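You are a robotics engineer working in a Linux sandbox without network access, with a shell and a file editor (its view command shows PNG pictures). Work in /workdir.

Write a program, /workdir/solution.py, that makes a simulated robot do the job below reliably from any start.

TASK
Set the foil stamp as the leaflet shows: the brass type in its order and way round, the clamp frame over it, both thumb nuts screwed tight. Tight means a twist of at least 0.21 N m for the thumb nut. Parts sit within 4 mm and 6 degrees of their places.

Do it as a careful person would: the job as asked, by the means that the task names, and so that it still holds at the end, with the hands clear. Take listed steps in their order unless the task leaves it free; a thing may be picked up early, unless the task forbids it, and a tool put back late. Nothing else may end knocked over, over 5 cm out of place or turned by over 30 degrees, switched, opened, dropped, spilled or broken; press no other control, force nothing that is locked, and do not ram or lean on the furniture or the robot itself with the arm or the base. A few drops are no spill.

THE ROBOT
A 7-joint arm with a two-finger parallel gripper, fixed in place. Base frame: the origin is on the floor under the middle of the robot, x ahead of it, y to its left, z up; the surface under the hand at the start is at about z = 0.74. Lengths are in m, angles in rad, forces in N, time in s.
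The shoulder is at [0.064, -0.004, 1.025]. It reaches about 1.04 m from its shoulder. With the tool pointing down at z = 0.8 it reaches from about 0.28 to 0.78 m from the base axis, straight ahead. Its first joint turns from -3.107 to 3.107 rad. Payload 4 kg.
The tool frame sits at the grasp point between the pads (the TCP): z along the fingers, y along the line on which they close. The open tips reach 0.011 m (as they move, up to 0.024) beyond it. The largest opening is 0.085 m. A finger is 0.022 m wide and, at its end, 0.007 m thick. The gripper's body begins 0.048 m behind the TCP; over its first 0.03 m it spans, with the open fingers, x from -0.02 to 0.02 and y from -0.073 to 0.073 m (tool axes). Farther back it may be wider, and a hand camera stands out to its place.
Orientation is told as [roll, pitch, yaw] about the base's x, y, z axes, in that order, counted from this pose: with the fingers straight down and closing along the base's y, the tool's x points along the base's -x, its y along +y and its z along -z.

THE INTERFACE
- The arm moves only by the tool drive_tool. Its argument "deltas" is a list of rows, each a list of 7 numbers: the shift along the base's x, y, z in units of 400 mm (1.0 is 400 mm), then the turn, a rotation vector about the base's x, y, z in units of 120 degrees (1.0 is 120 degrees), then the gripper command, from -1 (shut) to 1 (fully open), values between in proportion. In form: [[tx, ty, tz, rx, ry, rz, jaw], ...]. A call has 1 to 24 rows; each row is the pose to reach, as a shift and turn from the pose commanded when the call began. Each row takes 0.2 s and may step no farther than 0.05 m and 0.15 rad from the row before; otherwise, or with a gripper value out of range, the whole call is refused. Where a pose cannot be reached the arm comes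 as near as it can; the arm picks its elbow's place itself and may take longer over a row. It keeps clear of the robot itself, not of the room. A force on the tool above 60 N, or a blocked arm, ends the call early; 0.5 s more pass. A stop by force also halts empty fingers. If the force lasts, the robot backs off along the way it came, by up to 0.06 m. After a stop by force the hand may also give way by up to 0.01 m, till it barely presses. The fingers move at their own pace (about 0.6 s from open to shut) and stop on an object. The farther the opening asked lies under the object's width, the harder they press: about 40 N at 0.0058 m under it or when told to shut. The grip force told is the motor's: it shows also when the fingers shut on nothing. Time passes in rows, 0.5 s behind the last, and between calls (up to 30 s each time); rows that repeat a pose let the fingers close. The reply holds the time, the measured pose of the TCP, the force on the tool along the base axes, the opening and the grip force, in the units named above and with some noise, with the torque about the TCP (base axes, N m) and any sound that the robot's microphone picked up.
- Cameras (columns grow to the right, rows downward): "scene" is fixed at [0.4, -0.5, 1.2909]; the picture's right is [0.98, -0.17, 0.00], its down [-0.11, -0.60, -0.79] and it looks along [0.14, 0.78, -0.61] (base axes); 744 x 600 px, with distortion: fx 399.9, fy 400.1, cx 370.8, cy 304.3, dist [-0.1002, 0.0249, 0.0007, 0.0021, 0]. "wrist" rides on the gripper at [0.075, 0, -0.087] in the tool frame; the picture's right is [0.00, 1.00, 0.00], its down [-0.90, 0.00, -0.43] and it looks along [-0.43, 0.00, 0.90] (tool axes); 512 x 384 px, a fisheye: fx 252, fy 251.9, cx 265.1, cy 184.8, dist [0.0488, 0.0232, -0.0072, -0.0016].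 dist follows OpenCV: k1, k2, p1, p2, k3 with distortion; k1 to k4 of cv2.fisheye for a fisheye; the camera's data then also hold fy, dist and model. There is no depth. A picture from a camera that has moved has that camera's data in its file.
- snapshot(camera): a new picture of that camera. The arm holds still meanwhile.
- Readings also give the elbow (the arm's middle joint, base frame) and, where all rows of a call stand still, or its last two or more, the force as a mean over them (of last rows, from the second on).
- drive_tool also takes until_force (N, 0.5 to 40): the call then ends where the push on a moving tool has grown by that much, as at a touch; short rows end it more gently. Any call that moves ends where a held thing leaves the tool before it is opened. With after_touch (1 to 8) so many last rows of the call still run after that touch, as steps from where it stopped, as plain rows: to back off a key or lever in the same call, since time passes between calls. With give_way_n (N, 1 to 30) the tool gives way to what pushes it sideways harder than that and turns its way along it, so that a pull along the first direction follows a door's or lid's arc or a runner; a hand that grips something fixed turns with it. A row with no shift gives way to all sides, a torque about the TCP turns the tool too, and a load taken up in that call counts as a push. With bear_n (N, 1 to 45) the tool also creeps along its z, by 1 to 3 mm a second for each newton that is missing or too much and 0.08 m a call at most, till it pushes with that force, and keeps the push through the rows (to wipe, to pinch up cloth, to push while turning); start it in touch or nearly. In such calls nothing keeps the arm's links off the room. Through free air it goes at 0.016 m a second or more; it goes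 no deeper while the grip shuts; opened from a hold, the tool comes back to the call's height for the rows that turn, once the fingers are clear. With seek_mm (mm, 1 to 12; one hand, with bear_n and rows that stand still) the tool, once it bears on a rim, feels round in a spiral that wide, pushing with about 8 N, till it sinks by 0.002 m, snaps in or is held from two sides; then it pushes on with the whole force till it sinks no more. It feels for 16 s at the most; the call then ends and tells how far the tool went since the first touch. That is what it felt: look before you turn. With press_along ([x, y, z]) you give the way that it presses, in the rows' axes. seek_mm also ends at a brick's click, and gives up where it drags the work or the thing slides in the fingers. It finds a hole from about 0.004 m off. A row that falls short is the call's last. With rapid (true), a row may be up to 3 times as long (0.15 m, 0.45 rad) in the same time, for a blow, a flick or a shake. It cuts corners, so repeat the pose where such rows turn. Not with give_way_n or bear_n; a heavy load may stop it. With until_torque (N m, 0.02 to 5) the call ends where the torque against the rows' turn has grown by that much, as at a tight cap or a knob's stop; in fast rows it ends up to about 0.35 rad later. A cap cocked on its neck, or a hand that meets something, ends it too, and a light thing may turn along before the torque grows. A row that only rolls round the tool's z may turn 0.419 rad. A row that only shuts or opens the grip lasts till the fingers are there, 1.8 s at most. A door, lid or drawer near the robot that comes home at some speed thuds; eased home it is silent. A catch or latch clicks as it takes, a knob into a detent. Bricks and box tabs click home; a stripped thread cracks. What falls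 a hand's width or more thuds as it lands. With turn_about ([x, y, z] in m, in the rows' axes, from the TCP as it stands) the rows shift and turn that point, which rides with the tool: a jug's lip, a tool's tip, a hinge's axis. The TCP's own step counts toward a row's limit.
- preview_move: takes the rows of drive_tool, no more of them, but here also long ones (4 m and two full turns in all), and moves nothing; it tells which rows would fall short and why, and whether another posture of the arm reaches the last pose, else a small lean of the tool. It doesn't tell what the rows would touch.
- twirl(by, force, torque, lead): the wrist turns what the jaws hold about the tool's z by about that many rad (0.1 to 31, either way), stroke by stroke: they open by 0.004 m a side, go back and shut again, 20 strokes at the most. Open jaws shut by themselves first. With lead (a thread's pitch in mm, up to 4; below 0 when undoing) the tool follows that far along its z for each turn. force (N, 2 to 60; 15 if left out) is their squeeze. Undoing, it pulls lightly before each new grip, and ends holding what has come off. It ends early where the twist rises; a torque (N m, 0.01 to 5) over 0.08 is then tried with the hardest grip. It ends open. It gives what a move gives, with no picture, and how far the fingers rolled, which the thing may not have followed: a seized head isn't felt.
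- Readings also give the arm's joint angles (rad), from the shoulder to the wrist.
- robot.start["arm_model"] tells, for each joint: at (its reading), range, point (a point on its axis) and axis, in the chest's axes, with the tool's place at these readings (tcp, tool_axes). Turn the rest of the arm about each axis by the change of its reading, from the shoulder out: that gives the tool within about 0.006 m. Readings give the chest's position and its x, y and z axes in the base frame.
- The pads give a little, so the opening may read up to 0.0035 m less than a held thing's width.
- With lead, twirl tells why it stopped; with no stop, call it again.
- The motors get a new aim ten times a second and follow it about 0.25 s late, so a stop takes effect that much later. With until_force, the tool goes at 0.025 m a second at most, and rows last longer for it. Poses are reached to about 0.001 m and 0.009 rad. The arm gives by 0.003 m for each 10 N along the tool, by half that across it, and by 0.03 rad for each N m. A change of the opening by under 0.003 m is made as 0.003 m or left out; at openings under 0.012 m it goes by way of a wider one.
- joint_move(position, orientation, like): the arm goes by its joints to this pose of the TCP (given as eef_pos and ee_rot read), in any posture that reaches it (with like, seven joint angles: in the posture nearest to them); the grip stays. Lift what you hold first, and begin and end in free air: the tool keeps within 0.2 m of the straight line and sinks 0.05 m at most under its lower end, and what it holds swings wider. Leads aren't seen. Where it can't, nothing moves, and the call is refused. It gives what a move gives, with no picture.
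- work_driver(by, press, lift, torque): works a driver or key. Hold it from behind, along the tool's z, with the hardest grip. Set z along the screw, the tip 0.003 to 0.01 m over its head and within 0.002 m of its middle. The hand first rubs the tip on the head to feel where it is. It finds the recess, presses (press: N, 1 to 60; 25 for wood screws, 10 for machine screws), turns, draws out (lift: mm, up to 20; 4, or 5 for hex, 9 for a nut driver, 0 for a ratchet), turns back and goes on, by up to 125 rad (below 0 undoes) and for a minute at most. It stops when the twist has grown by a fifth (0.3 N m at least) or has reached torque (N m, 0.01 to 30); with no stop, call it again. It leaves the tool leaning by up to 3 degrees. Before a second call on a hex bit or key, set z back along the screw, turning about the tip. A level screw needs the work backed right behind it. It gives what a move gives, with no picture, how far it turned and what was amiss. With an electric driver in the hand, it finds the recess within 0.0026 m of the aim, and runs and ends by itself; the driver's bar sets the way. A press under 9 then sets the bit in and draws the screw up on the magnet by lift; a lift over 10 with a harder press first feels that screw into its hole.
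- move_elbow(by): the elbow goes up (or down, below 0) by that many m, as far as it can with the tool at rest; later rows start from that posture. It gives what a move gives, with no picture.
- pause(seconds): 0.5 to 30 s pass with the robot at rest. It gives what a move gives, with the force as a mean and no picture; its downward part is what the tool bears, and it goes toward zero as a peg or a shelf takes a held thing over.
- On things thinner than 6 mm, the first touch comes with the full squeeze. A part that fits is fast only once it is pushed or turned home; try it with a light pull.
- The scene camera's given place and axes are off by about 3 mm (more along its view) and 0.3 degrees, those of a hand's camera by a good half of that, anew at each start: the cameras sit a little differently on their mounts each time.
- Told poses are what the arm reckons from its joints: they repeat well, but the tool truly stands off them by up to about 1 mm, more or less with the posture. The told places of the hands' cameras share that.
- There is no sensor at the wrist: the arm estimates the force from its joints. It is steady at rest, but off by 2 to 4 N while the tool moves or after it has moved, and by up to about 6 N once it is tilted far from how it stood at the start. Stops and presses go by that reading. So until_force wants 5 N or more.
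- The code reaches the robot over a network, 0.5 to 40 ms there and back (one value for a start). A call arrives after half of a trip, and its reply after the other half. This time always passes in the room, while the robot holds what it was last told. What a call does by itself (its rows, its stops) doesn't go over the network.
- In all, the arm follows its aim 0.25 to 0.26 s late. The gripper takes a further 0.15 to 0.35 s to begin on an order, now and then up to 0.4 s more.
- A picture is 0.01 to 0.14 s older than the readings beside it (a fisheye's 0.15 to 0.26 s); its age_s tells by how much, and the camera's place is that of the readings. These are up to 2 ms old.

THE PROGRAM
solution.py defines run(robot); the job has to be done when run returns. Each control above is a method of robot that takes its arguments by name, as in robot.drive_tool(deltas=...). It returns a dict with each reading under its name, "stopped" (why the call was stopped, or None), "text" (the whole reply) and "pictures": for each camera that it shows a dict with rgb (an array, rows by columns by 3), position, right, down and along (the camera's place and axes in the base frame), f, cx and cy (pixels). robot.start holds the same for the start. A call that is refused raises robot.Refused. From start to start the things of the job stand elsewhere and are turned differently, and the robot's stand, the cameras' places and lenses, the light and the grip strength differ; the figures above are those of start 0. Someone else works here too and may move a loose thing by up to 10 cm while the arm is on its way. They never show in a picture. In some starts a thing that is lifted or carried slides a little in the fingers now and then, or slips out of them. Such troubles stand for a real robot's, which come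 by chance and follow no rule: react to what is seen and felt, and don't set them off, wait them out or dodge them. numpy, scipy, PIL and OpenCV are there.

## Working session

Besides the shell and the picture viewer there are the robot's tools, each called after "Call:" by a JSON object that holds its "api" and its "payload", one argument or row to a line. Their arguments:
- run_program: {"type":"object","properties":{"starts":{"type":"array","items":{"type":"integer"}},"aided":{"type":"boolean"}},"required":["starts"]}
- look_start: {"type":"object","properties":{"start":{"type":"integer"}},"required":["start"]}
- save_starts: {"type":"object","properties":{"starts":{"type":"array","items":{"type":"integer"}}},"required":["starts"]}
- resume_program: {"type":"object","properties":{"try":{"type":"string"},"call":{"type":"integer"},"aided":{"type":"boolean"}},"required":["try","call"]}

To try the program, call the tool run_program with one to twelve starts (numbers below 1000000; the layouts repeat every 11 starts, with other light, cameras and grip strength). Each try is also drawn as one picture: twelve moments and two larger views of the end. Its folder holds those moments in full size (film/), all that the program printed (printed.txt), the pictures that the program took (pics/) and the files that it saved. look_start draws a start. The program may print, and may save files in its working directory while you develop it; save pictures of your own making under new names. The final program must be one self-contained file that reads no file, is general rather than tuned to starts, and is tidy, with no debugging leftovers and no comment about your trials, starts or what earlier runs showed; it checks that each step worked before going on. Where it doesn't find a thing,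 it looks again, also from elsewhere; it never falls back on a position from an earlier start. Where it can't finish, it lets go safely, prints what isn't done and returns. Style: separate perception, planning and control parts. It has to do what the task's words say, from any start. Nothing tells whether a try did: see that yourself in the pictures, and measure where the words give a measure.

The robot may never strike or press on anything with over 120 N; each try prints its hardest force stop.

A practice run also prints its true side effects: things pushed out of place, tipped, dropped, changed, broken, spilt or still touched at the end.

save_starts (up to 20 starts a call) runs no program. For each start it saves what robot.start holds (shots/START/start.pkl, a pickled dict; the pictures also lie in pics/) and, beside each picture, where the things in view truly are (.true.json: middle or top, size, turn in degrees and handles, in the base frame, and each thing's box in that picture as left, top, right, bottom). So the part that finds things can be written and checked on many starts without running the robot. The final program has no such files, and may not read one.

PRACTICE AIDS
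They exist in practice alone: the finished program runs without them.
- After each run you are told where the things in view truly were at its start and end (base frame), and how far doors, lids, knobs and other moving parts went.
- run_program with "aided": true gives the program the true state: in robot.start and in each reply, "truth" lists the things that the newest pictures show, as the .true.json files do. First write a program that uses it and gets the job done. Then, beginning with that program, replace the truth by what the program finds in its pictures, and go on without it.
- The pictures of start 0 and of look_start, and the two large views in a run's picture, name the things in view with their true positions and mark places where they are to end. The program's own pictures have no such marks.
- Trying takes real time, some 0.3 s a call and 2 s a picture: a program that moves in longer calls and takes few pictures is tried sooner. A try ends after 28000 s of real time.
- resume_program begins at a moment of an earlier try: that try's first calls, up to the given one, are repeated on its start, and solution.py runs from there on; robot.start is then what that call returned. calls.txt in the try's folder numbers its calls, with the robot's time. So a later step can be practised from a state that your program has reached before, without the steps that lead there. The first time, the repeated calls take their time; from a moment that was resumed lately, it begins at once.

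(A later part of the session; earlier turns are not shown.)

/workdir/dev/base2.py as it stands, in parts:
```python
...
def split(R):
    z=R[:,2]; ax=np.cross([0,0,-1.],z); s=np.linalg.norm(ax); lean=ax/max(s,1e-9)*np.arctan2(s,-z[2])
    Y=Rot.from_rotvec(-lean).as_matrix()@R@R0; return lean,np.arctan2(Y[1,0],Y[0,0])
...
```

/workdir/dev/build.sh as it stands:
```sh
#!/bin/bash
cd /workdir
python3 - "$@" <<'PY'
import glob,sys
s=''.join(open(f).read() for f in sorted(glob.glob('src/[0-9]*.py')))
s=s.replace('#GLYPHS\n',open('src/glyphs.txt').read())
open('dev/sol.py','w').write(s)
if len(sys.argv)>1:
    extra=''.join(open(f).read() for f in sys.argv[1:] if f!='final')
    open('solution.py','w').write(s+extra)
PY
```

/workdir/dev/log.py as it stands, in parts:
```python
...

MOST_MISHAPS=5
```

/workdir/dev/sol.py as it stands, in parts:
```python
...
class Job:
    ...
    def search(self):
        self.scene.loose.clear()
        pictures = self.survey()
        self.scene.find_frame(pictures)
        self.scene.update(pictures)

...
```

```bash
cd /workdir && cut -c1-230 runs/017_start25/trace.txt | grep -v "track_holder True\|measure_fitted . True" | head -120
```

```text
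[2 t=6] joint_move  [0.564, 0.625, -0.021, 1.213, -0.164, 1.201, 1.044] None
[11 t=20] move_elbow  [0.7, 0.525, 0.531, 1.449, -0.068, 1.276, -1.777] None
[34 t=53] move_elbow  [0.606, 0.908, 0.316, 1.295, 0.037, 1.073, -1.963] None
[42 t=60] find_holder holder [641.9   99.75 748.  ] -89.92 True cam d[1.5 1.2 2.2]r[-0.0 -0.0 0.0] frame(537,100) A?(748,-38) brass?(752,336) heart?(733,222) K?(675,-171) E?(424,270) B?(629,432) R?(674,-224) nut?(507,-78) nut?(464
[52 t=85] examine B?(629,432) -> B(629,431) err[-0.2 -0.4  0.3] yaw-0.0 tilt0/0
[56 t=92] confirm B True d[-0.1 -0.1 -0.0]r[-0.0 -0.0 0.1] sup 0.92 err[-0.2 -0.3  0.3] yaw0.1 tilt0/0
[61 t=96] look_in_hand B d[0.2 0.0 0.0]r[-0.0 -0.0 0.1] free d[0.0 -0.0 -0.0]r[-0.0 -0.0 0.0] bias d[0.2 -0.0 0.1]r[-0.0 -0.7 -0.1] sup 0.91 err[-0.2 -0.8  0.3] yaw-0.3 tilt0/0
[62 t=97] pick B True lean 0 gap 0.0239 grip 28.0 q[0.637, 1.297, -0.058, 0.401, 0.063, 1.447, -0.651]
[66 t=103] look_in_hand B d[0.8 -0.0 -1.3]r[-0.0 0.4 -0.0] free d[0.1 -0.0 -0.1]r[-0.0 0.0 0.0] bias d[0.2 -0.0 0.1]r[-0.0 -0.7 -0.1] sup 0.93 err[-0.1 -1.5 -0.2] yaw0.1 tilt0/1
[71 t=108] look_in_hand B d[-0.0 0.0 0.0]r[-0.0 -0.0 -0.0] free d[-0.1 0.0 -0.1]r[-0.0 0.4 0.0] bias d[0.2 -0.0 0.1]r[-0.0 -0.7 -0.1] sup 0.98 err[-0.5 -1.1 -0.7] yaw0.0 tilt0/1
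[76 t=116] lower -1.0 d[0.5 0.5 1.0]r[0.0 -0.1 0.1] F[1.0, -0.7, 0.5]
[91 t=134] examine A?(748,-38) -> GONE err[51.5 29.6  0.2] yaw4.0 tilt0/0 | frame(537,100) brass?(752,336) heart?(733,222) K?(675,-171) E?(424,270) R?(674,-224) nut?(507,-78) nut?(464,-201) A(697,-69)
[94 t=139] confirm A True d[-0.0 -0.0 0.0]r[-0.0 0.0 -0.1] sup 0.93 err[-0.1 -0.6  0.3] yaw-0.4 tilt0/0
[99 t=143] look_in_hand A d[-0.1 0.1 0.0]r[-0.0 0.0 0.0] free d[0.0 0.0 0.0]r[-0.0 -0.0 0.0] bias d[0.1 -0.0 0.2]r[-0.0 0.1 -0.0] sup 0.86 err[-0.2 -0.6  0.2] yaw-0.4 tilt0/0
[100 t=144] pick A True lean 0 gap 0.0239 grip 27.6 q[-0.175, 1.031, -0.157, 1.014, 0.15, 1.103, -0.227]
[101 t=146] STOP drive_tool stopped in row 8: the held thing left the tool; the commanded pose is now the measured one
[101 t=146] MISHAP travel the arm was stopped on its way (stopped in row 8: the held thing left the tool; the commanded pose is now the measured one)
[112 t=161] examine A?(670,-11) -> GONE err[-45.7  17.4   0.3] yaw-51.4 tilt0/180 | frame(537,100) brass?(752,336) heart?(733,222) K?(675,-171) E?(424,270) R?(674,-224) nut?(507,-78) nut?(464,-201) brass(716,-29,t178) nut?(531,-74
[114 t=167] move_elbow  [-0.082, 0.963, -0.255, 1.126, 0.421, 1.002, 1.941] None
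[116 t=168] confirm brass True d[-0.1 0.2 -0.2]r[-0.1 -0.1 -0.0] sup 0.91 err[-0.2 -0.9 -0.2] yaw23.7 tilt179/180
[121 t=172] look_in_hand brass d[0.0 -0.4 0.0]r[-0.0 0.0 -0.0] free d[0.0 0.3 0.3]r[-0.1 -0.0 0.0] bias d[-0.1 1.4 1.3]r[-0.8 -0.0 0.0] sup 0.74 err[ 0.4 -0.3 -0.3] yaw-12.5 tilt179/180
[122 t=173] pick brass True lean 10 gap 0.0255 grip 27.9 q[-0.082, 1.011, -0.243, 1.112, 0.433, 0.976, 1.93]
[123 t=177] STOP drive_tool stopped in row 16: the held thing left the tool; the commanded pose is now the measured one
[123 t=177] MISHAP travel the arm was stopped on its way (stopped in row 16: the held thing left the tool; the commanded pose is now the measured one)
[134 t=193] examine brass?(752,336) -> Y(755,335) err[-0.2 -0.1  0.3] yaw-0.4 tilt0/0
[143 t=207] examine brass?(604,-115,t178) -> GONE err[-12.6 -15.9  -4.1] yaw33.7 tilt179/106 | frame(537,100) Y(755,335) heart?(733,222) K?(675,-171) E?(424,270) R?(674,-224) nut?(507,-78) nut?(464,-201) brass(618,-100,t105)
[146 t=213] confirm brass True d[-0.2 0.1 -0.4]r[-0.2 -0.0 0.1] sup 0.93 err[ 0.3 -0.   0.4] yaw-0.2 tilt105/106
[151 t=218] look_in_hand brass d[0.0 -0.5 0.0]r[0.0 0.0 0.1] free d[0.0 0.0 0.0]r[-0.0 0.0 0.0] bias d[-0.0 0.2 0.3]r[0.0 0.0 -0.1] sup 0.90 err[ 0.4 -0.8  0.4] yaw-0.5 tilt106/106
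[152 t=219] pick brass True lean 33 gap 0.0255 grip 27.8 q[0.159, 0.817, 0.051, 1.754, 1.018, 0.606, 1.042]
[153 t=220] STOP drive_tool stopped in row 4: the held thing left the tool; the commanded pose is now the measured one
[153 t=220] MISHAP travel the arm was stopped on its way (stopped in row 4: the held thing left the tool; the commanded pose is now the measured one)
[164 t=235] examine brass?(611,-89,t105) -> brass(617,-104,t105) err[ 0.1 -0.1  0.1] yaw-0.7 tilt106/106
[169 t=247] confirm brass True d[-0.1 0.2 -0.4]r[-0.2 0.1 0.1] sup 0.94 err[ 0.4 -0.4  0.5] yaw-0.5 tilt106/106
[174 t=252] look_in_hand brass d[0.0 -0.3 0.0]r[0.0 0.0 0.2] free d[-0.0 -0.0 -0.0]r[0.0 0.0 0.0] bias d[-0.0 0.1 0.0]r[0.3 0.0 -0.1] sup 0.94 err[ 0.9 -1.   0.4] yaw-0.4 tilt106/106
[175 t=252] pick brass True lean 34 gap 0.0255 grip 27.6 q[0.152, 0.827, 0.045, 1.728, 0.984, 0.639, 1.037]
[179 t=264] move_elbow  [0.415, 1.093, 0.23, 1.384, 0.782, 1.152, -2.356] None
[181 t=265] look_in_hand brass d[-0.0 -1.2 1.2]r[2.5 -0.0 0.0] free d[-0.0 -0.5 -0.5]r[-0.2 -0.0 -0.0] bias d[0.0 0.1 0.0]r[0.3 0.0 -0.1] sup 0.89 err[ 0.3 -1.1  0.8] yaw0.1 tilt20/21
[183 t=268] lower -0.3 d[0.0 -0.0 0.5]r[-0.3 0.3 0.4] F[1.8, 0.4, 2.3]
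[185 t=270] put_down at [ 604.09 -100.06  752.83] tilt 17
[193 t=285] move_elbow  [-0.342, 0.831, -0.251, 1.414, 0.236, 0.929, 1.412] None
[195 t=286] examine brass?(604,-104,t16) -> A(604,-103) err[ 0.4 -0.8  0.3] yaw0.1 tilt0/0
[198 t=291] confirm A True d[-0.4 -0.1 0.0]r[-0.0 0.0 -0.1] sup 0.94 err[-0.1 -0.9  0.3] yaw0.0 tilt0/0
[203 t=295] look_in_hand A d[0.2 0.1 0.0]r[-0.0 0.0 -0.0] free d[-0.0 -0.0 -0.0]r[-0.0 0.0 -0.0] bias d[-0.4 -0.0 -0.0]r[-0.0 1.0 -0.0] sup 0.86 err[ 0.2 -0.4  0.3] yaw0.1 tilt0/0
[204 t=296] pick A True lean 0 gap 0.0239 grip 28.4 q[-0.126, 0.838, 0.113, 1.443, -0.11, 0.859, 0.274]
[207 t=301] look_in_hand A d[0.0 -0.0 -0.0]r[-0.0 0.0 -0.1] free d[-0.4 -0.0 -0.4]r[0.0 0.2 -0.0] bias d[-0.4 0.0 -0.0]r[-0.0 1.0 0.1] sup 0.90 err[-0.2 -0.4  0.2] yaw-0.2 tilt0/1
[214 t=310] look_in_hand A d[0.0 0.0 0.0]r[0.0 0.0 0.1] free d[0.1 -0.0 -0.0]r[0.0 -0.3 0.0] bias d[-0.4 -0.0 -0.0]r[-0.0 1.0 0.0] sup 0.82 err[-0.1  0.   0.3] yaw-0.1 tilt0/0
[219 t=318] lower 0.0 d[-0.2 -0.7 -0.0]r[-0.0 -0.2 -0.2] F[0.5, 0.3, 0.2]
[234 t=336] examine K?(675,-171) -> K(675,-171) err[ 0.  -0.1  0.3] yaw0.0 tilt0/0
[237 t=340] confirm K True d[0.1 -0.0 0.0]r[0.0 0.0 -0.0] sup 0.94 err[ 0.1 -0.   0.3] yaw-0.0 tilt0/0
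[242 t=345] look_in_hand K d[0.0 -0.0 0.0]r[0.0 0.0 0.1] free d[-0.0 -0.0 0.0]r[0.0 0.0 0.0] bias d[-0.2 0.0 0.1]r[0.0 0.6 -0.1] sup 0.86 err[-0.3 -0.7  0.5] yaw0.1 tilt0/0
[243 t=346] pick K True lean 0 gap 0.0239 grip 27.1 q[-0.262, 1.023, 0.033, 1.019, -0.037, 1.103, 0.716]
[247 t=352] look_in_hand K d[-0.0 -0.0 -0.0]r[-0.0 0.0 -0.1] free d[-0.2 -0.0 -0.4]r[-0.0 -0.2 -0.0] bias d[-0.2 0.0 0.1]r[0.0 0.6 0.1] sup 0.96 err[-0.3 -0.2  0.4] yaw-0.4 tilt0/1
[251 t=356] look_in_hand K d[0.0 0.0 0.0]r[0.0 0.0 0.1] free d[0.2 0.0 0.1]r[0.0 -0.4 0.0] bias d[-0.2 -0.0 0.1]r[0.0 0.6 -0.0] sup 0.86 err[-0.2 -0.3  0.6] yaw-0.3 tilt0/0
[256 t=364] lower 0.3 d[-0.4 -0.3 -0.3]r[-0.2 0.2 -0.2] F[0.2, 0.3, -0.3]
[271 t=382] examine E?(424,270) -> E(423,270) err[ 0.2 -0.8  0.3] yaw0.5 tilt0/0
[274 t=386] confirm E True d[0.0 0.1 -0.0]r[0.0 -0.0 0.3] sup 0.93 err[ 0.2 -0.9  0.3] yaw0.8 tilt0/0
[279 t=391] look_in_hand E d[-0.5 0.1 -0.0]r[-0.0 -0.0 -0.1] free d[0.1 0.0 -0.1]r[-0.0 -0.0 -0.0] bias d[0.8 -0.0 -0.7]r[-0.0 -0.7 0.1] sup 0.81 err[ 0.2 -0.   0.5] yaw-0.4 tilt0/0
[280 t=392] pick E True lean 0 gap 0.0239 grip 27.4 q[0.485, 0.714, -0.232, 1.808, 0.253, 0.646, 0.473]
[283 t=396] look_in_hand E d[0.1 0.0 -0.0]r[-0.0 -0.0 -0.1] free d[0.1 0.0 0.1]r[0.0 -0.2 -0.0] bias d[0.8 -0.0 -0.7]r[-0.0 -0.7 0.2] sup 0.94 err[-0.1 -0.4  1.3] yaw0.4 tilt0/0
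[289 t=403] look_in_hand E d[-0.0 0.0 -0.0]r[-0.0 -0.0 -0.1] free d[-0.1 0.0 0.1]r[0.0 0.1 -0.0] bias d[0.8 -0.0 -0.7]r[-0.0 -0.7 0.2] sup 0.92 err[0.4 0.1 0.8] yaw-0.2 tilt0/0
[294 t=411] lower 1.4 d[-0.1 0.1 -1.4]r[0.0 0.0 0.2] F[0.8, -0.7, 0.3]
[304 t=424] confirm R True d[-0.1 -0.3 0.0]r[0.0 0.0 0.2] sup 0.92 err[ 0.5 -0.   0.3] yaw-0.1 tilt0/0
[309 t=428] look_in_hand R d[0.6 -0.1 -0.0]r[0.0 -0.0 -0.1] free d[0.0 0.0 -0.0]r[0.0 -0.0 -0.0] bias d[0.2 0.0 -0.0]r[0.0 -0.4 0.1] sup 0.97 err[ 0.4  0.2 -0.1] yaw-0.2 tilt0/0
[310 t=429] pick R True lean 0 gap 0.0239 grip 27.7 q[-0.216, 1.077, 0.36, 0.934, -0.344, 1.176, -0.974]
[314 t=437] look_in_hand R d[-0.0 0.0 0.0]r[0.0 -0.0 -0.1] free d[-0.0 0.0 0.1]r[0.0 -0.1 -0.0] bias d[0.2 0.0 -0.0]r[0.0 -0.4 0.2] sup 0.93 err[ 0.  -0.2  0.6] yaw-0.3 tilt0/0
[321 t=446] look_in_hand R d[0.0 0.0 0.0]r[-0.0 -0.0 0.1] free d[-0.1 -0.0 0.2]r[0.0 -0.0 0.0] bias d[0.2 0.0 -0.0]r[0.0 -0.4 0.1] sup 0.95 err[-0.3 -1.1  0.9] yaw-0.2 tilt0/1
[323 t=449] lower 4.1 d[0.1 0.5 -4.1]r[0.3 0.4 0.1] F[-0.7, -0.9, -0.3]
[325 t=450] look_in_hand R d[0.1 0.0 0.0]r[0.0 -0.0 -0.0] free d[-0.1 -0.0 0.3]r[0.0 -0.3 -0.0] bias d[0.1 0.0 -0.0]r[0.0 -0.4 0.1] sup 0.96 err[-0.6 -0.3  0.2] yaw-0.2 tilt0/0
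[331 t=459] lower 0.2 d[-0.1 0.3 -0.2]r[0.1 0.0 0.3] F[1.7, 0.1, 0.2]
[340 t=470] confirm Y True d[0.3 -0.0 -0.0]r[-0.0 -0.0 -0.0] sup 0.94 err[ 0.1 -0.2  0.3] yaw-0.4 tilt0/0
[345 t=475] look_in_hand Y d[-0.5 0.1 -0.0]r[0.0 -0.0 0.0] free d[0.1 0.0 -0.1]r[0.0 -0.1 -0.0] bias d[1.2 -0.0 -0.5]r[0.0 -0.5 -0.1] sup 0.84 err[-0.1 -0.4  0.4] yaw-0.3 tilt0/0
[346 t=476] pick Y True lean 27 gap 0.0239 grip 27.2 q[0.496, 1.183, -0.325, 0.812, 0.815, 1.007, 1.845]
[351 t=488] look_in_hand Y d[-0.0 -0.0 -0.0]r[0.0 -0.0 -0.1] free d[-0.1 -0.0 -0.0]r[0.0 0.2 -0.0] bias d[1.2 0.0 -0.5]r[0.0 -0.5 0.1] sup 0.90 err[-0.6 -0.3 -0. ] yaw-0.3 tilt0/1
[353 t=491] lower 0.0 d[0.2 -0.7 -0.1]r[0.0 -0.1 -0.2] F[-0.8, -1.3, 0.2]
[355 t=493] put_down at [521.02 316.12 748.  ] tilt 0
[364 t=506] examine Y?(522,316) -> Y(522,315) err[-0.  -0.6  0.3] yaw0.2 tilt0/0
[368 t=515] confirm Y True d[-0.0 -0.1 0.0]r[-0.0 -0.0 0.2] sup 0.92 err[ 0.1 -0.6  0.3] yaw0.4 tilt0/0
[373 t=519] look_in_hand Y d[0.5 0.2 0.0]r[-0.0 -0.0 0.1] free d[0.0 0.0 0.0]r[-0.0 -0.0 0.0] bias d[-0.1 -0.0 0.2]r[-0.1 -0.2 -0.0] sup 0.96 err[-0.1 -0.2  0.2] yaw0.5 tilt0/0
[374 t=520] pick Y True lean 0 gap 0.0205 grip 15.1 q[0.803, 0.867, 0.38, 1.421, -0.372, 0.922, -1.881]
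[375 t=521] STOP drive_tool stopped in row 2: the held thing left the tool; the commanded pose is now the measured one
[375 t=521] MISHAP travel the arm was stopped on its way (stopped in row 2: the held thing left the tool; the commanded pose is now the measured one)
[386 t=535] examine Y?(522,314) -> Y(523,315) err[ 0.  -0.9  0.3] yaw-0.2 tilt0/0
[390 t=544] confirm Y True d[-0.1 0.2 0.0]r[-0.0 0.0 -0.2] sup 0.91 err[-0.1 -1.   0.3] yaw-0.4 tilt0/0
[395 t=549] look_in_hand Y d[0.7 0.1 -0.0]r[-0.0 -0.0 0.2] free d[0.0 0.0 0.0]r[-0.0 -0.1 0.0] bias d[-0.0 0.0 0.3]r[-0.1 -0.6 -0.1] sup 0.96 err[ 0.1 -0.7  0.1] yaw-0.4 tilt0/0
[396 t=550] pick Y True lean 0 gap 0.0239 grip 28.2 q[0.813, 0.874, 0.394, 1.419, -0.377, 0.922, -1.881]
[400 t=558] look_in_hand Y d[0.0 -0.0 -0.0]r[0.0 -0.0 -0.0] free d[-0.0 0.0 0.5]r[0.0 -0.8 0.0] bias d[-0.0 0.0 0.3]r[-0.1 -0.6 -0.1] sup 0.88 err[ 0.4 -0.4 -0.1] yaw-0.4 tilt0/0
[407 t=566] look_in_hand Y d[-0.0 0.0 0.0]r[0.0 -0.0 -0.1] free d[-0.3 -0.0 0.5]r[0.0 -0.0 0.0] bias d[-0.0 0.0 0.3]r[-0.1 -0.6 -0.0] sup 0.95 err[ 0.3 -0.4  0.2] yaw0.0 tilt0/0
[412 t=574] lower -0.2 d[0.6 0.4 0.2]r[0.0 0.0 0.1] F[-0.9, -0.5, 2.9]
[427 t=592] examine heart?(733,222) -> heart(734,222) err[-0.1 -0.3  0.3] yaw0.3 tilt0/0
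[430 t=596] confirm heart True d[0.0 -0.1 0.0]r[-0.0 -0.0 -0.3] sup 0.90 err[-0.1 -0.2  0.3] yaw-0.0 tilt0/0
[435 t=601] look_in_hand heart d[0.0 0.2 0.0]r[-0.0 -0.0 0.1] free d[-0.1 0.0 0.1]r[-0.1 -0.1 0.0] bias d[-0.4 -0.0 0.8]r[-0.1 -0.3 -0.1] sup 0.87 err[-0.  -0.9  0.2] yaw0.7 tilt0/0
[436 t=602] pick heart True lean 0 gap 0.0239 grip 27.9 q[0.284, 1.264, -0.161, 0.482, 0.155, 1.403, -0.401]
[439 t=607] look_in_hand heart d[0.1 -0.0 0.0]r[-0.0 -0.0 0.1] free d[0.2 0.0 0.0]r[-0.0 -0.3 0.0] bias d[-0.5 -0.0 0.8]r[-0.1 -0.3 -0.2] sup 0.88 err[ 0.5 -0.2  0.3] yaw0.1 tilt0/0
[446 t=616] look_in_hand heart d[-0.0 0.0 0.0]r[-0.0 -0.0 0.1] free d[0.1 0.0 0.1]r[-0.1 -0.2 0.0] bias d[-0.5 -0.1 0.8]r[-0.1 -0.3 -0.3] sup 0.87 err[ 0.3 -0.9  1.1] yaw0.7 tilt0/0
[449 t=621] lower 0.1 d[-0.5 0.3 -0.1]r[0.3 0.2 -0.1] F[2.1, 1.1, 0.3]
[453 t=624] measure_fitted heart True [0.52 0.58]
[461 t=640] measure_fitted heart True [0.05 0.42]
[465 t=648] confirm frame True d[0.1 -0.0 -0.0]r[0.0 0.0 -0.0] sup 0.81 err[-0.2 -0.3  0.5] yaw0.1 tilt0/0
[470 t=653] look_in_hand frame d[0.3 0.3 -0.0]r[-0.0 0.0 0.3] free d[0.0 0.0 -0.1]r[-0.0 0.1 0.1] bias d[-0.0 -0.1 -0.3]r[-0.0 0.3 -0.1] sup 0.73 err[ 0.5 -0.2  0.4] yaw0.1 tilt0/0
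[471 t=654] pick frame True lean 0 gap 0.0479 grip 27.9 q[0.386, 0.747, 0.286, 1.705, -0.291, 0.731, -1.527]
[474 t=657] look_in_hand frame d[0.0 -0.2 0.0]r[0.0 0.0 -0.1] free d[0.6 -0.2 0.1]r[0.0 0.1 -0.0] bias d[-0.1 0.2 -0.3]r[-0.0 0.3 0.0] sup 0.73 err[ 0.3 -1.  -0.5] yaw0.0 tilt0/0
[477 t=659] look_in_hand frame d[0.0 0.0 -0.0]r[0.0 -0.0 -0.1] free d[0.0 -0.0 -0.6]r[0.0 0.0 -0.0] bias d[-0.1 0.2 -0.3]r[-0.0 0.3 0.1] sup 0.70 err[-0.2 -0.  -0.6] yaw-0.1 tilt0/0
[483 t=668] lower 0.5 d[-0.2 -0.4 -0.5]r[-0.0 -0.0 -0.1] F[0.7, 0.0, -0.6]
[492 t=680] measure_fitted frame True [0.23 0.56]
[501 t=693] examine nut?(507,-78) -> nut(511,-75) err[ 0.1 -0.2  0.2] yaw0.0 tilt0/0
[504 t=696] confirm nut True d[0.3 0.1 -0.0]r[-0.0 0.0 0.0] sup 0.85 err[ 0.4 -0.   0.2] yaw0.0 tilt0/0
[509 t=701] look_in_hand nut d[1.0 0.2 0.0]r[-0.0 -0.0 -0.0] free d[0.1 0.0 -0.1]r[-0.0 -0.2 0.0] bias d[-0.1 -0.0 0.2]r[-0.0 -0.1 0.0] sup 0.75 err[0.9 0.5 0.2] yaw0.0 tilt0/1
[510 t=702] pick nut True lean 0 gap 0.0277 grip 27.6 q[0.155, 0.731, 0.482, 1.82, -0.489, 0.707, -1.494]
[515 t=711] look_in_hand nut d[0.6 -0.1 -2.9]r[0.0 0.2 -0.0] free d[0.8 -0.0 -0.9]r[-0.0 -0.6 -0.0] bias d[-0.1 0.0 0.2]r[-0.0 -0.1 0.0] sup 0.79 err[ 0.5 -1.6 -0.9] yaw0.0 tilt0/1
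[520 t=719] lower -1.0 d[-0.1 -0.1 1.0]r[-0.0 -0.0 0.2] F[0.7, 0.1, -0.6]
[521 t=770] twirl 13.5 0.23 -> (13.509, False) strokes 5 z 0.7989 None
[523 t=831] twirl 13.5 0.23 -> (13.439, False) strokes 5 z 0.7943 None
[525 t=898] twirl 13.5 0.23 -> (10.996, True) strokes 6 z 0.7926 the twist at the wrist rose to the torque asked for
[527 t=916] twirl 1 0.42 -> (0.995, False) strokes 2 z 0.7930 None
[528 t=930] twirl 1 0.23 -> (0.017, True) strokes 2 z 0.7931 the twist at the wrist rose to the torque asked for
[538 t=942] measure_nut True 18.620937335244378 [([0.766, 0.779], -5.0), ([0.734, 0.769], -38.0)]
[549 t=957] examine nut?(464,-201) -> nut(467,-199,t41) err[-0.1 -0.4  0. ] yaw0.0 tilt42/41
[552 t=963] confirm nut True d[0.4 0.2 -0.0]r[-0.1 0.0 0.0] sup 0.84 err[ 0.2 -0.1  0.3] yaw0.0 tilt41/41
[557 t=967] look_in_hand nut d[-0.1 0.1 0.0]r[-0.0 0.0 -0.0] free d[0.1 0.0 -0.1]r[-0.0 -0.3 -0.0] bias d[0.1 -0.0 -0.1]r[-0.0 -0.2 -0.0] sup 0.80 err[ 0.3 -0.   0.1] yaw0.0 tilt42/41
[558 t=969] pick nut True lean 24 gap 0.0281 grip 27.7 q[-0.4, 0.634, 0.309, 2.227, -1.693, 0.417, -0.899]
```

```bash
cd /workdir && cut -c1-230 runs/017_start22/trace.txt | grep -v "track_holder True\|measure_fitted . True" | grep -B7 -A8 "MISHAP" | head -100
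```

```text
[225 t=315] lower -0.0 d[0.5 -0.2 0.2]r[-0.3 0.1 -0.3] F[0.4, 2.0, 0.0]
[227 t=317] put_down at [ 585.36 -181.49  748.  ] tilt 0
[236 t=330] examine R?(585,-181) -> R(585,-181) err[0.2 0.4 0.2] yaw0.3 tilt0/0
[240 t=336] confirm R True d[0.4 0.3 0.0]r[0.0 0.0 0.2] sup 0.88 err[0.6 0.7 0.2] yaw0.5 tilt0/0
[245 t=341] look_in_hand R d[-0.6 -0.2 0.0]r[0.0 0.0 0.1] free d[0.1 -0.0 0.2]r[-0.0 -0.0 -0.0] bias d[0.4 -0.0 0.6]r[0.0 0.1 -0.1] sup 0.83 err[0.3 0.5 0. ] yaw-0.4 tilt0/0
[246 t=342] pick R True lean 0 gap 0.024 grip 33.4 q[-0.346, 0.841, -0.016, 1.436, 0.01, 0.859, 0.337]
[247 t=344] STOP drive_tool stopped in row 7: the held thing left the tool; the commanded pose is now the measured one
[247 t=344] MISHAP travel the arm was stopped on its way (stopped in row 7: the held thing left the tool; the commanded pose is now the measured one)
[258 t=359] examine R?(603,-83) -> GONE err[11.1 44.7  0.3] yaw2.5 tilt0/0 | frame(537,101) Y?(698,332) heart?(731,222) nut?(548,-246) nut?(338,-110) R(592,-128)
[261 t=364] confirm R True d[-0.0 -0.0 -0.0]r[0.0 0.0 0.0] sup 0.91 err[ 0.1 -0.2  0.2] yaw0.2 tilt0/0
[266 t=368] look_in_hand R d[-0.0 -0.2 0.0]r[0.0 0.0 -0.1] free d[0.1 -0.0 0.1]r[0.0 0.1 -0.0] bias d[-0.1 0.0 0.4]r[0.1 0.7 0.0] sup 0.81 err[-0.1 -0.2  0.4] yaw0.2 tilt0/0
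[267 t=370] pick R True lean 0 gap 0.024 grip 34.4 q[-0.241, 0.826, -0.002, 1.47, 0.0, 0.845, 0.208]
[270 t=374] look_in_hand R d[-0.1 -0.0 -0.0]r[0.0 0.0 0.1] free d[-0.4 0.0 -0.6]r[0.0 -0.3 0.0] bias d[0.0 0.0 0.4]r[0.1 0.7 -0.1] sup 0.94 err[0.1 0.  0.5] yaw0.1 tilt0/0
[277 t=383] look_in_hand R d[0.1 -0.0 0.0]r[-0.0 0.0 -0.0] free d[0.7 -0.1 0.4]r[-0.0 -0.9 -0.0] bias d[-0.0 0.1 0.4]r[0.1 0.7 -0.1] sup 0.75 err[-0.  -0.   0.1] yaw0.1 tilt0/0
[282 t=391] lower 0.1 d[-0.4 -0.2 -0.1]r[-0.0 0.0 -0.1] F[-0.2, -0.5, 3.3]
[297 t=410] examine Y?(698,332) -> Y(698,332) err[0.1 0.4 0.3] yaw0.0 tilt0/0
--
[425 t=587] lower 0.7 d[-0.4 0.2 -0.7]r[-0.0 0.0 0.0] F[-0.3, 0.7, -1.0]
[434 t=599] measure_fitted frame True [-0.26 -0.31]
[443 t=613] examine nut?(548,-246) -> nut(547,-245) err[0.3 0.5 0.2] yaw0.0 tilt0/0
[446 t=618] confirm nut True d[-0.2 0.2 0.0]r[0.0 0.0 0.0] sup 0.78 err[0.1 0.7 0.2] yaw0.0 tilt0/0
[451 t=622] look_in_hand nut d[0.1 -0.0 0.0]r[-0.0 -0.0 -0.0] free d[1.1 -0.0 -1.1]r[0.0 -1.5 -0.0] bias d[0.7 -0.0 -0.5]r[0.0 -1.6 -0.0] sup 0.72 err[-0.2  0.1  0.5] yaw0.0 tilt0/1
[452 t=624] pick nut True lean 0 gap 0.0272 grip 33.7 q[-0.469, 0.834, -0.005, 1.473, 0.014, 0.833, -0.068]
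[453 t=625] STOP drive_tool stopped in row 8: the held thing left the tool; the commanded pose is now the measured one
[453 t=625] MISHAP travel the arm was stopped on its way (stopped in row 8: the held thing left the tool; the commanded pose is now the measured one)
[466 t=643] examine nut?(338,-110) -> nut(335,-108) err[ 0.1 -0.3  0.2] yaw0.0 tilt0/0
[470 t=651] confirm nut True d[-0.1 -0.2 -0.0]r[0.0 0.0 0.0] sup 0.61 err[-0.1 -0.6  0.2] yaw0.0 tilt0/0
[475 t=656] look_in_hand nut d[0.5 0.1 -0.0]r[0.0 0.0 -0.0] free d[0.3 0.0 -0.3]r[0.0 -0.3 0.0] bias d[0.2 -0.0 -0.3]r[-0.0 0.3 -0.0] sup 0.68 err[-0.4 -0.8  0. ] yaw0.0 tilt0/0
[476 t=657] STOP drive_tool stopped in row 2: the held thing left the tool; the commanded pose is now the measured one
[476 t=657] MISHAP pick the part has left the fingers
[487 t=672] examine nut?(578,-171) -> GONE err[ 9.9 24.6  0.2] yaw0.0 tilt0/0 | nut?(335,-109) nut(568,-195)
[490 t=677] confirm nut True d[0.0 -0.0 0.0]r[0.0 0.0 -0.0] sup 0.72 err[-0.4  0.6  0.2] yaw0.0 tilt0/0
[495 t=682] look_in_hand nut d[0.1 0.1 0.0]r[-0.0 -0.0 -0.0] free d[1.2 0.0 -1.3]r[-0.0 -1.6 -0.0] bias d[1.1 -0.0 -0.9]r[-0.0 -2.0 -0.0] sup 0.70 err[-0.4  0.8  0.6] yaw0.0 tilt0/0
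[496 t=683] pick nut True lean 0 gap 0.0272 grip 33.4 q[-0.36, 0.834, 0.016, 1.473, -0.014, 0.834, -0.147]
[500 t=689] look_in_hand nut d[0.0 -0.0 -2.7]r[0.0 0.8 0.0] free d[0.6 -0.0 -0.9]r[0.0 -0.2 0.0] bias d[1.1 -0.0 -0.9]r[-0.0 -2.0 -0.0] sup 0.74 err[ 0.3 -0.6  0.3] yaw0.0 tilt1/0
[505 t=697] lower 0.2 d[-1.1 0.0 -0.2]r[-0.1 0.1 0.2] F[2.4, -1.5, -1.3]
[506 t=748] twirl 13.5 0.23 -> (13.509, False) strokes 5 z 0.7998 None
[508 t=810] twirl 13.5 0.23 -> (13.439, False) strokes 5 z 0.7962 None
```

```bash
cd /workdir && sed -i 's/^MOST_MISHAPS=5/MOST_MISHAPS=10/' dev/log.py && dev/build.sh final dev/log.py && cat > dev/chk.py <<'EOF'
import sys,glob,re,os
for d in sorted(glob.glob('runs/%s_*'%sys.argv[1])):
    t=open(d+'/trace.txt').read().split('\n')
    mish=[l for l in t if 'MISHAP' in l]
    print('==',os.path.basename(d),t[-2],'| searches',sum(' search ' in l for l in t),'restage',sum(' put_down ' in l and 'MISHAP' not in l for l in t),'confirmF',sum(bool(re.search(r'confirm \w+ False',l)) for l in t),'hop',sum(bool(re.search(r'lower (\d+\.\d)',l)) and float(re.search(r'lower (\d+\.\d)',l)[1])>2.5 for l in t),'fitF',sum(bool(re.search(r'measure_\w+ (\w+ )?False',l)) for l in t),'trackF',sum('track_holder False' in l for l in t))
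    for l in mish: print('   ',l[:110])
    tw=[re.search(r'twirl 1 0.23 -> \((\S+), (\w+)\)',l) for l in t]
    print('    proof',[(m[1],m[2]) for m in tw if m])
EOF
./py dev/chk.py 017
```

```text
== 017_start22 [569 t=1192] cpu 24 | searches 0 restage 2 confirmF 0 hop 0 fitF 0 trackF 0
    [247 t=344] MISHAP travel the arm was stopped on its way (stopped in row 7: the held thing left the tool; the 
    [453 t=625] MISHAP travel the arm was stopped on its way (stopped in row 8: the held thing left the tool; the 
    [476 t=657] MISHAP pick the part has left the fingers
    proof [('0.0', 'True'), ('0.035', 'True')]
== 017_start23 [465 t=1064] cpu 19 | searches 0 restage 1 confirmF 0 hop 0 fitF 0 trackF 0
    proof [('0.506', 'True'), ('0.035', 'True'), ('0.035', 'True')]
== 017_start25 [612 t=1244] cpu 31 | searches 0 restage 3 confirmF 0 hop 1 fitF 0 trackF 0
    [101 t=146] MISHAP travel the arm was stopped on its way (stopped in row 8: the held thing left the tool; the 
    [123 t=177] MISHAP travel the arm was stopped on its way (stopped in row 16: the held thing left the tool; the
    [153 t=220] MISHAP travel the arm was stopped on its way (stopped in row 4: the held thing left the tool; the 
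    [375 t=521] MISHAP travel the arm was stopped on its way (stopped in row 2: the held thing left the tool; the 
    proof [('0.017', 'True'), ('0.035', 'True')]
== 017_start26 [517 t=1092] cpu 23 | searches 0 restage 2 confirmF 0 hop 2 fitF 0 trackF 0
    proof [('0.035', 'True'), ('0.035', 'True')]
== 017_start28 [512 t=1123] cpu 22 | searches 0 restage 2 confirmF 0 hop 3 fitF 0 trackF 0
    proof [('0.0', 'True'), ('0.017', 'True')]
== 017_start31 [568 t=1184] cpu 27 | searches 0 restage 4 confirmF 0 hop 2 fitF 0 trackF 0
    proof [('0.035', 'True'), ('0.035', 'True')]
```

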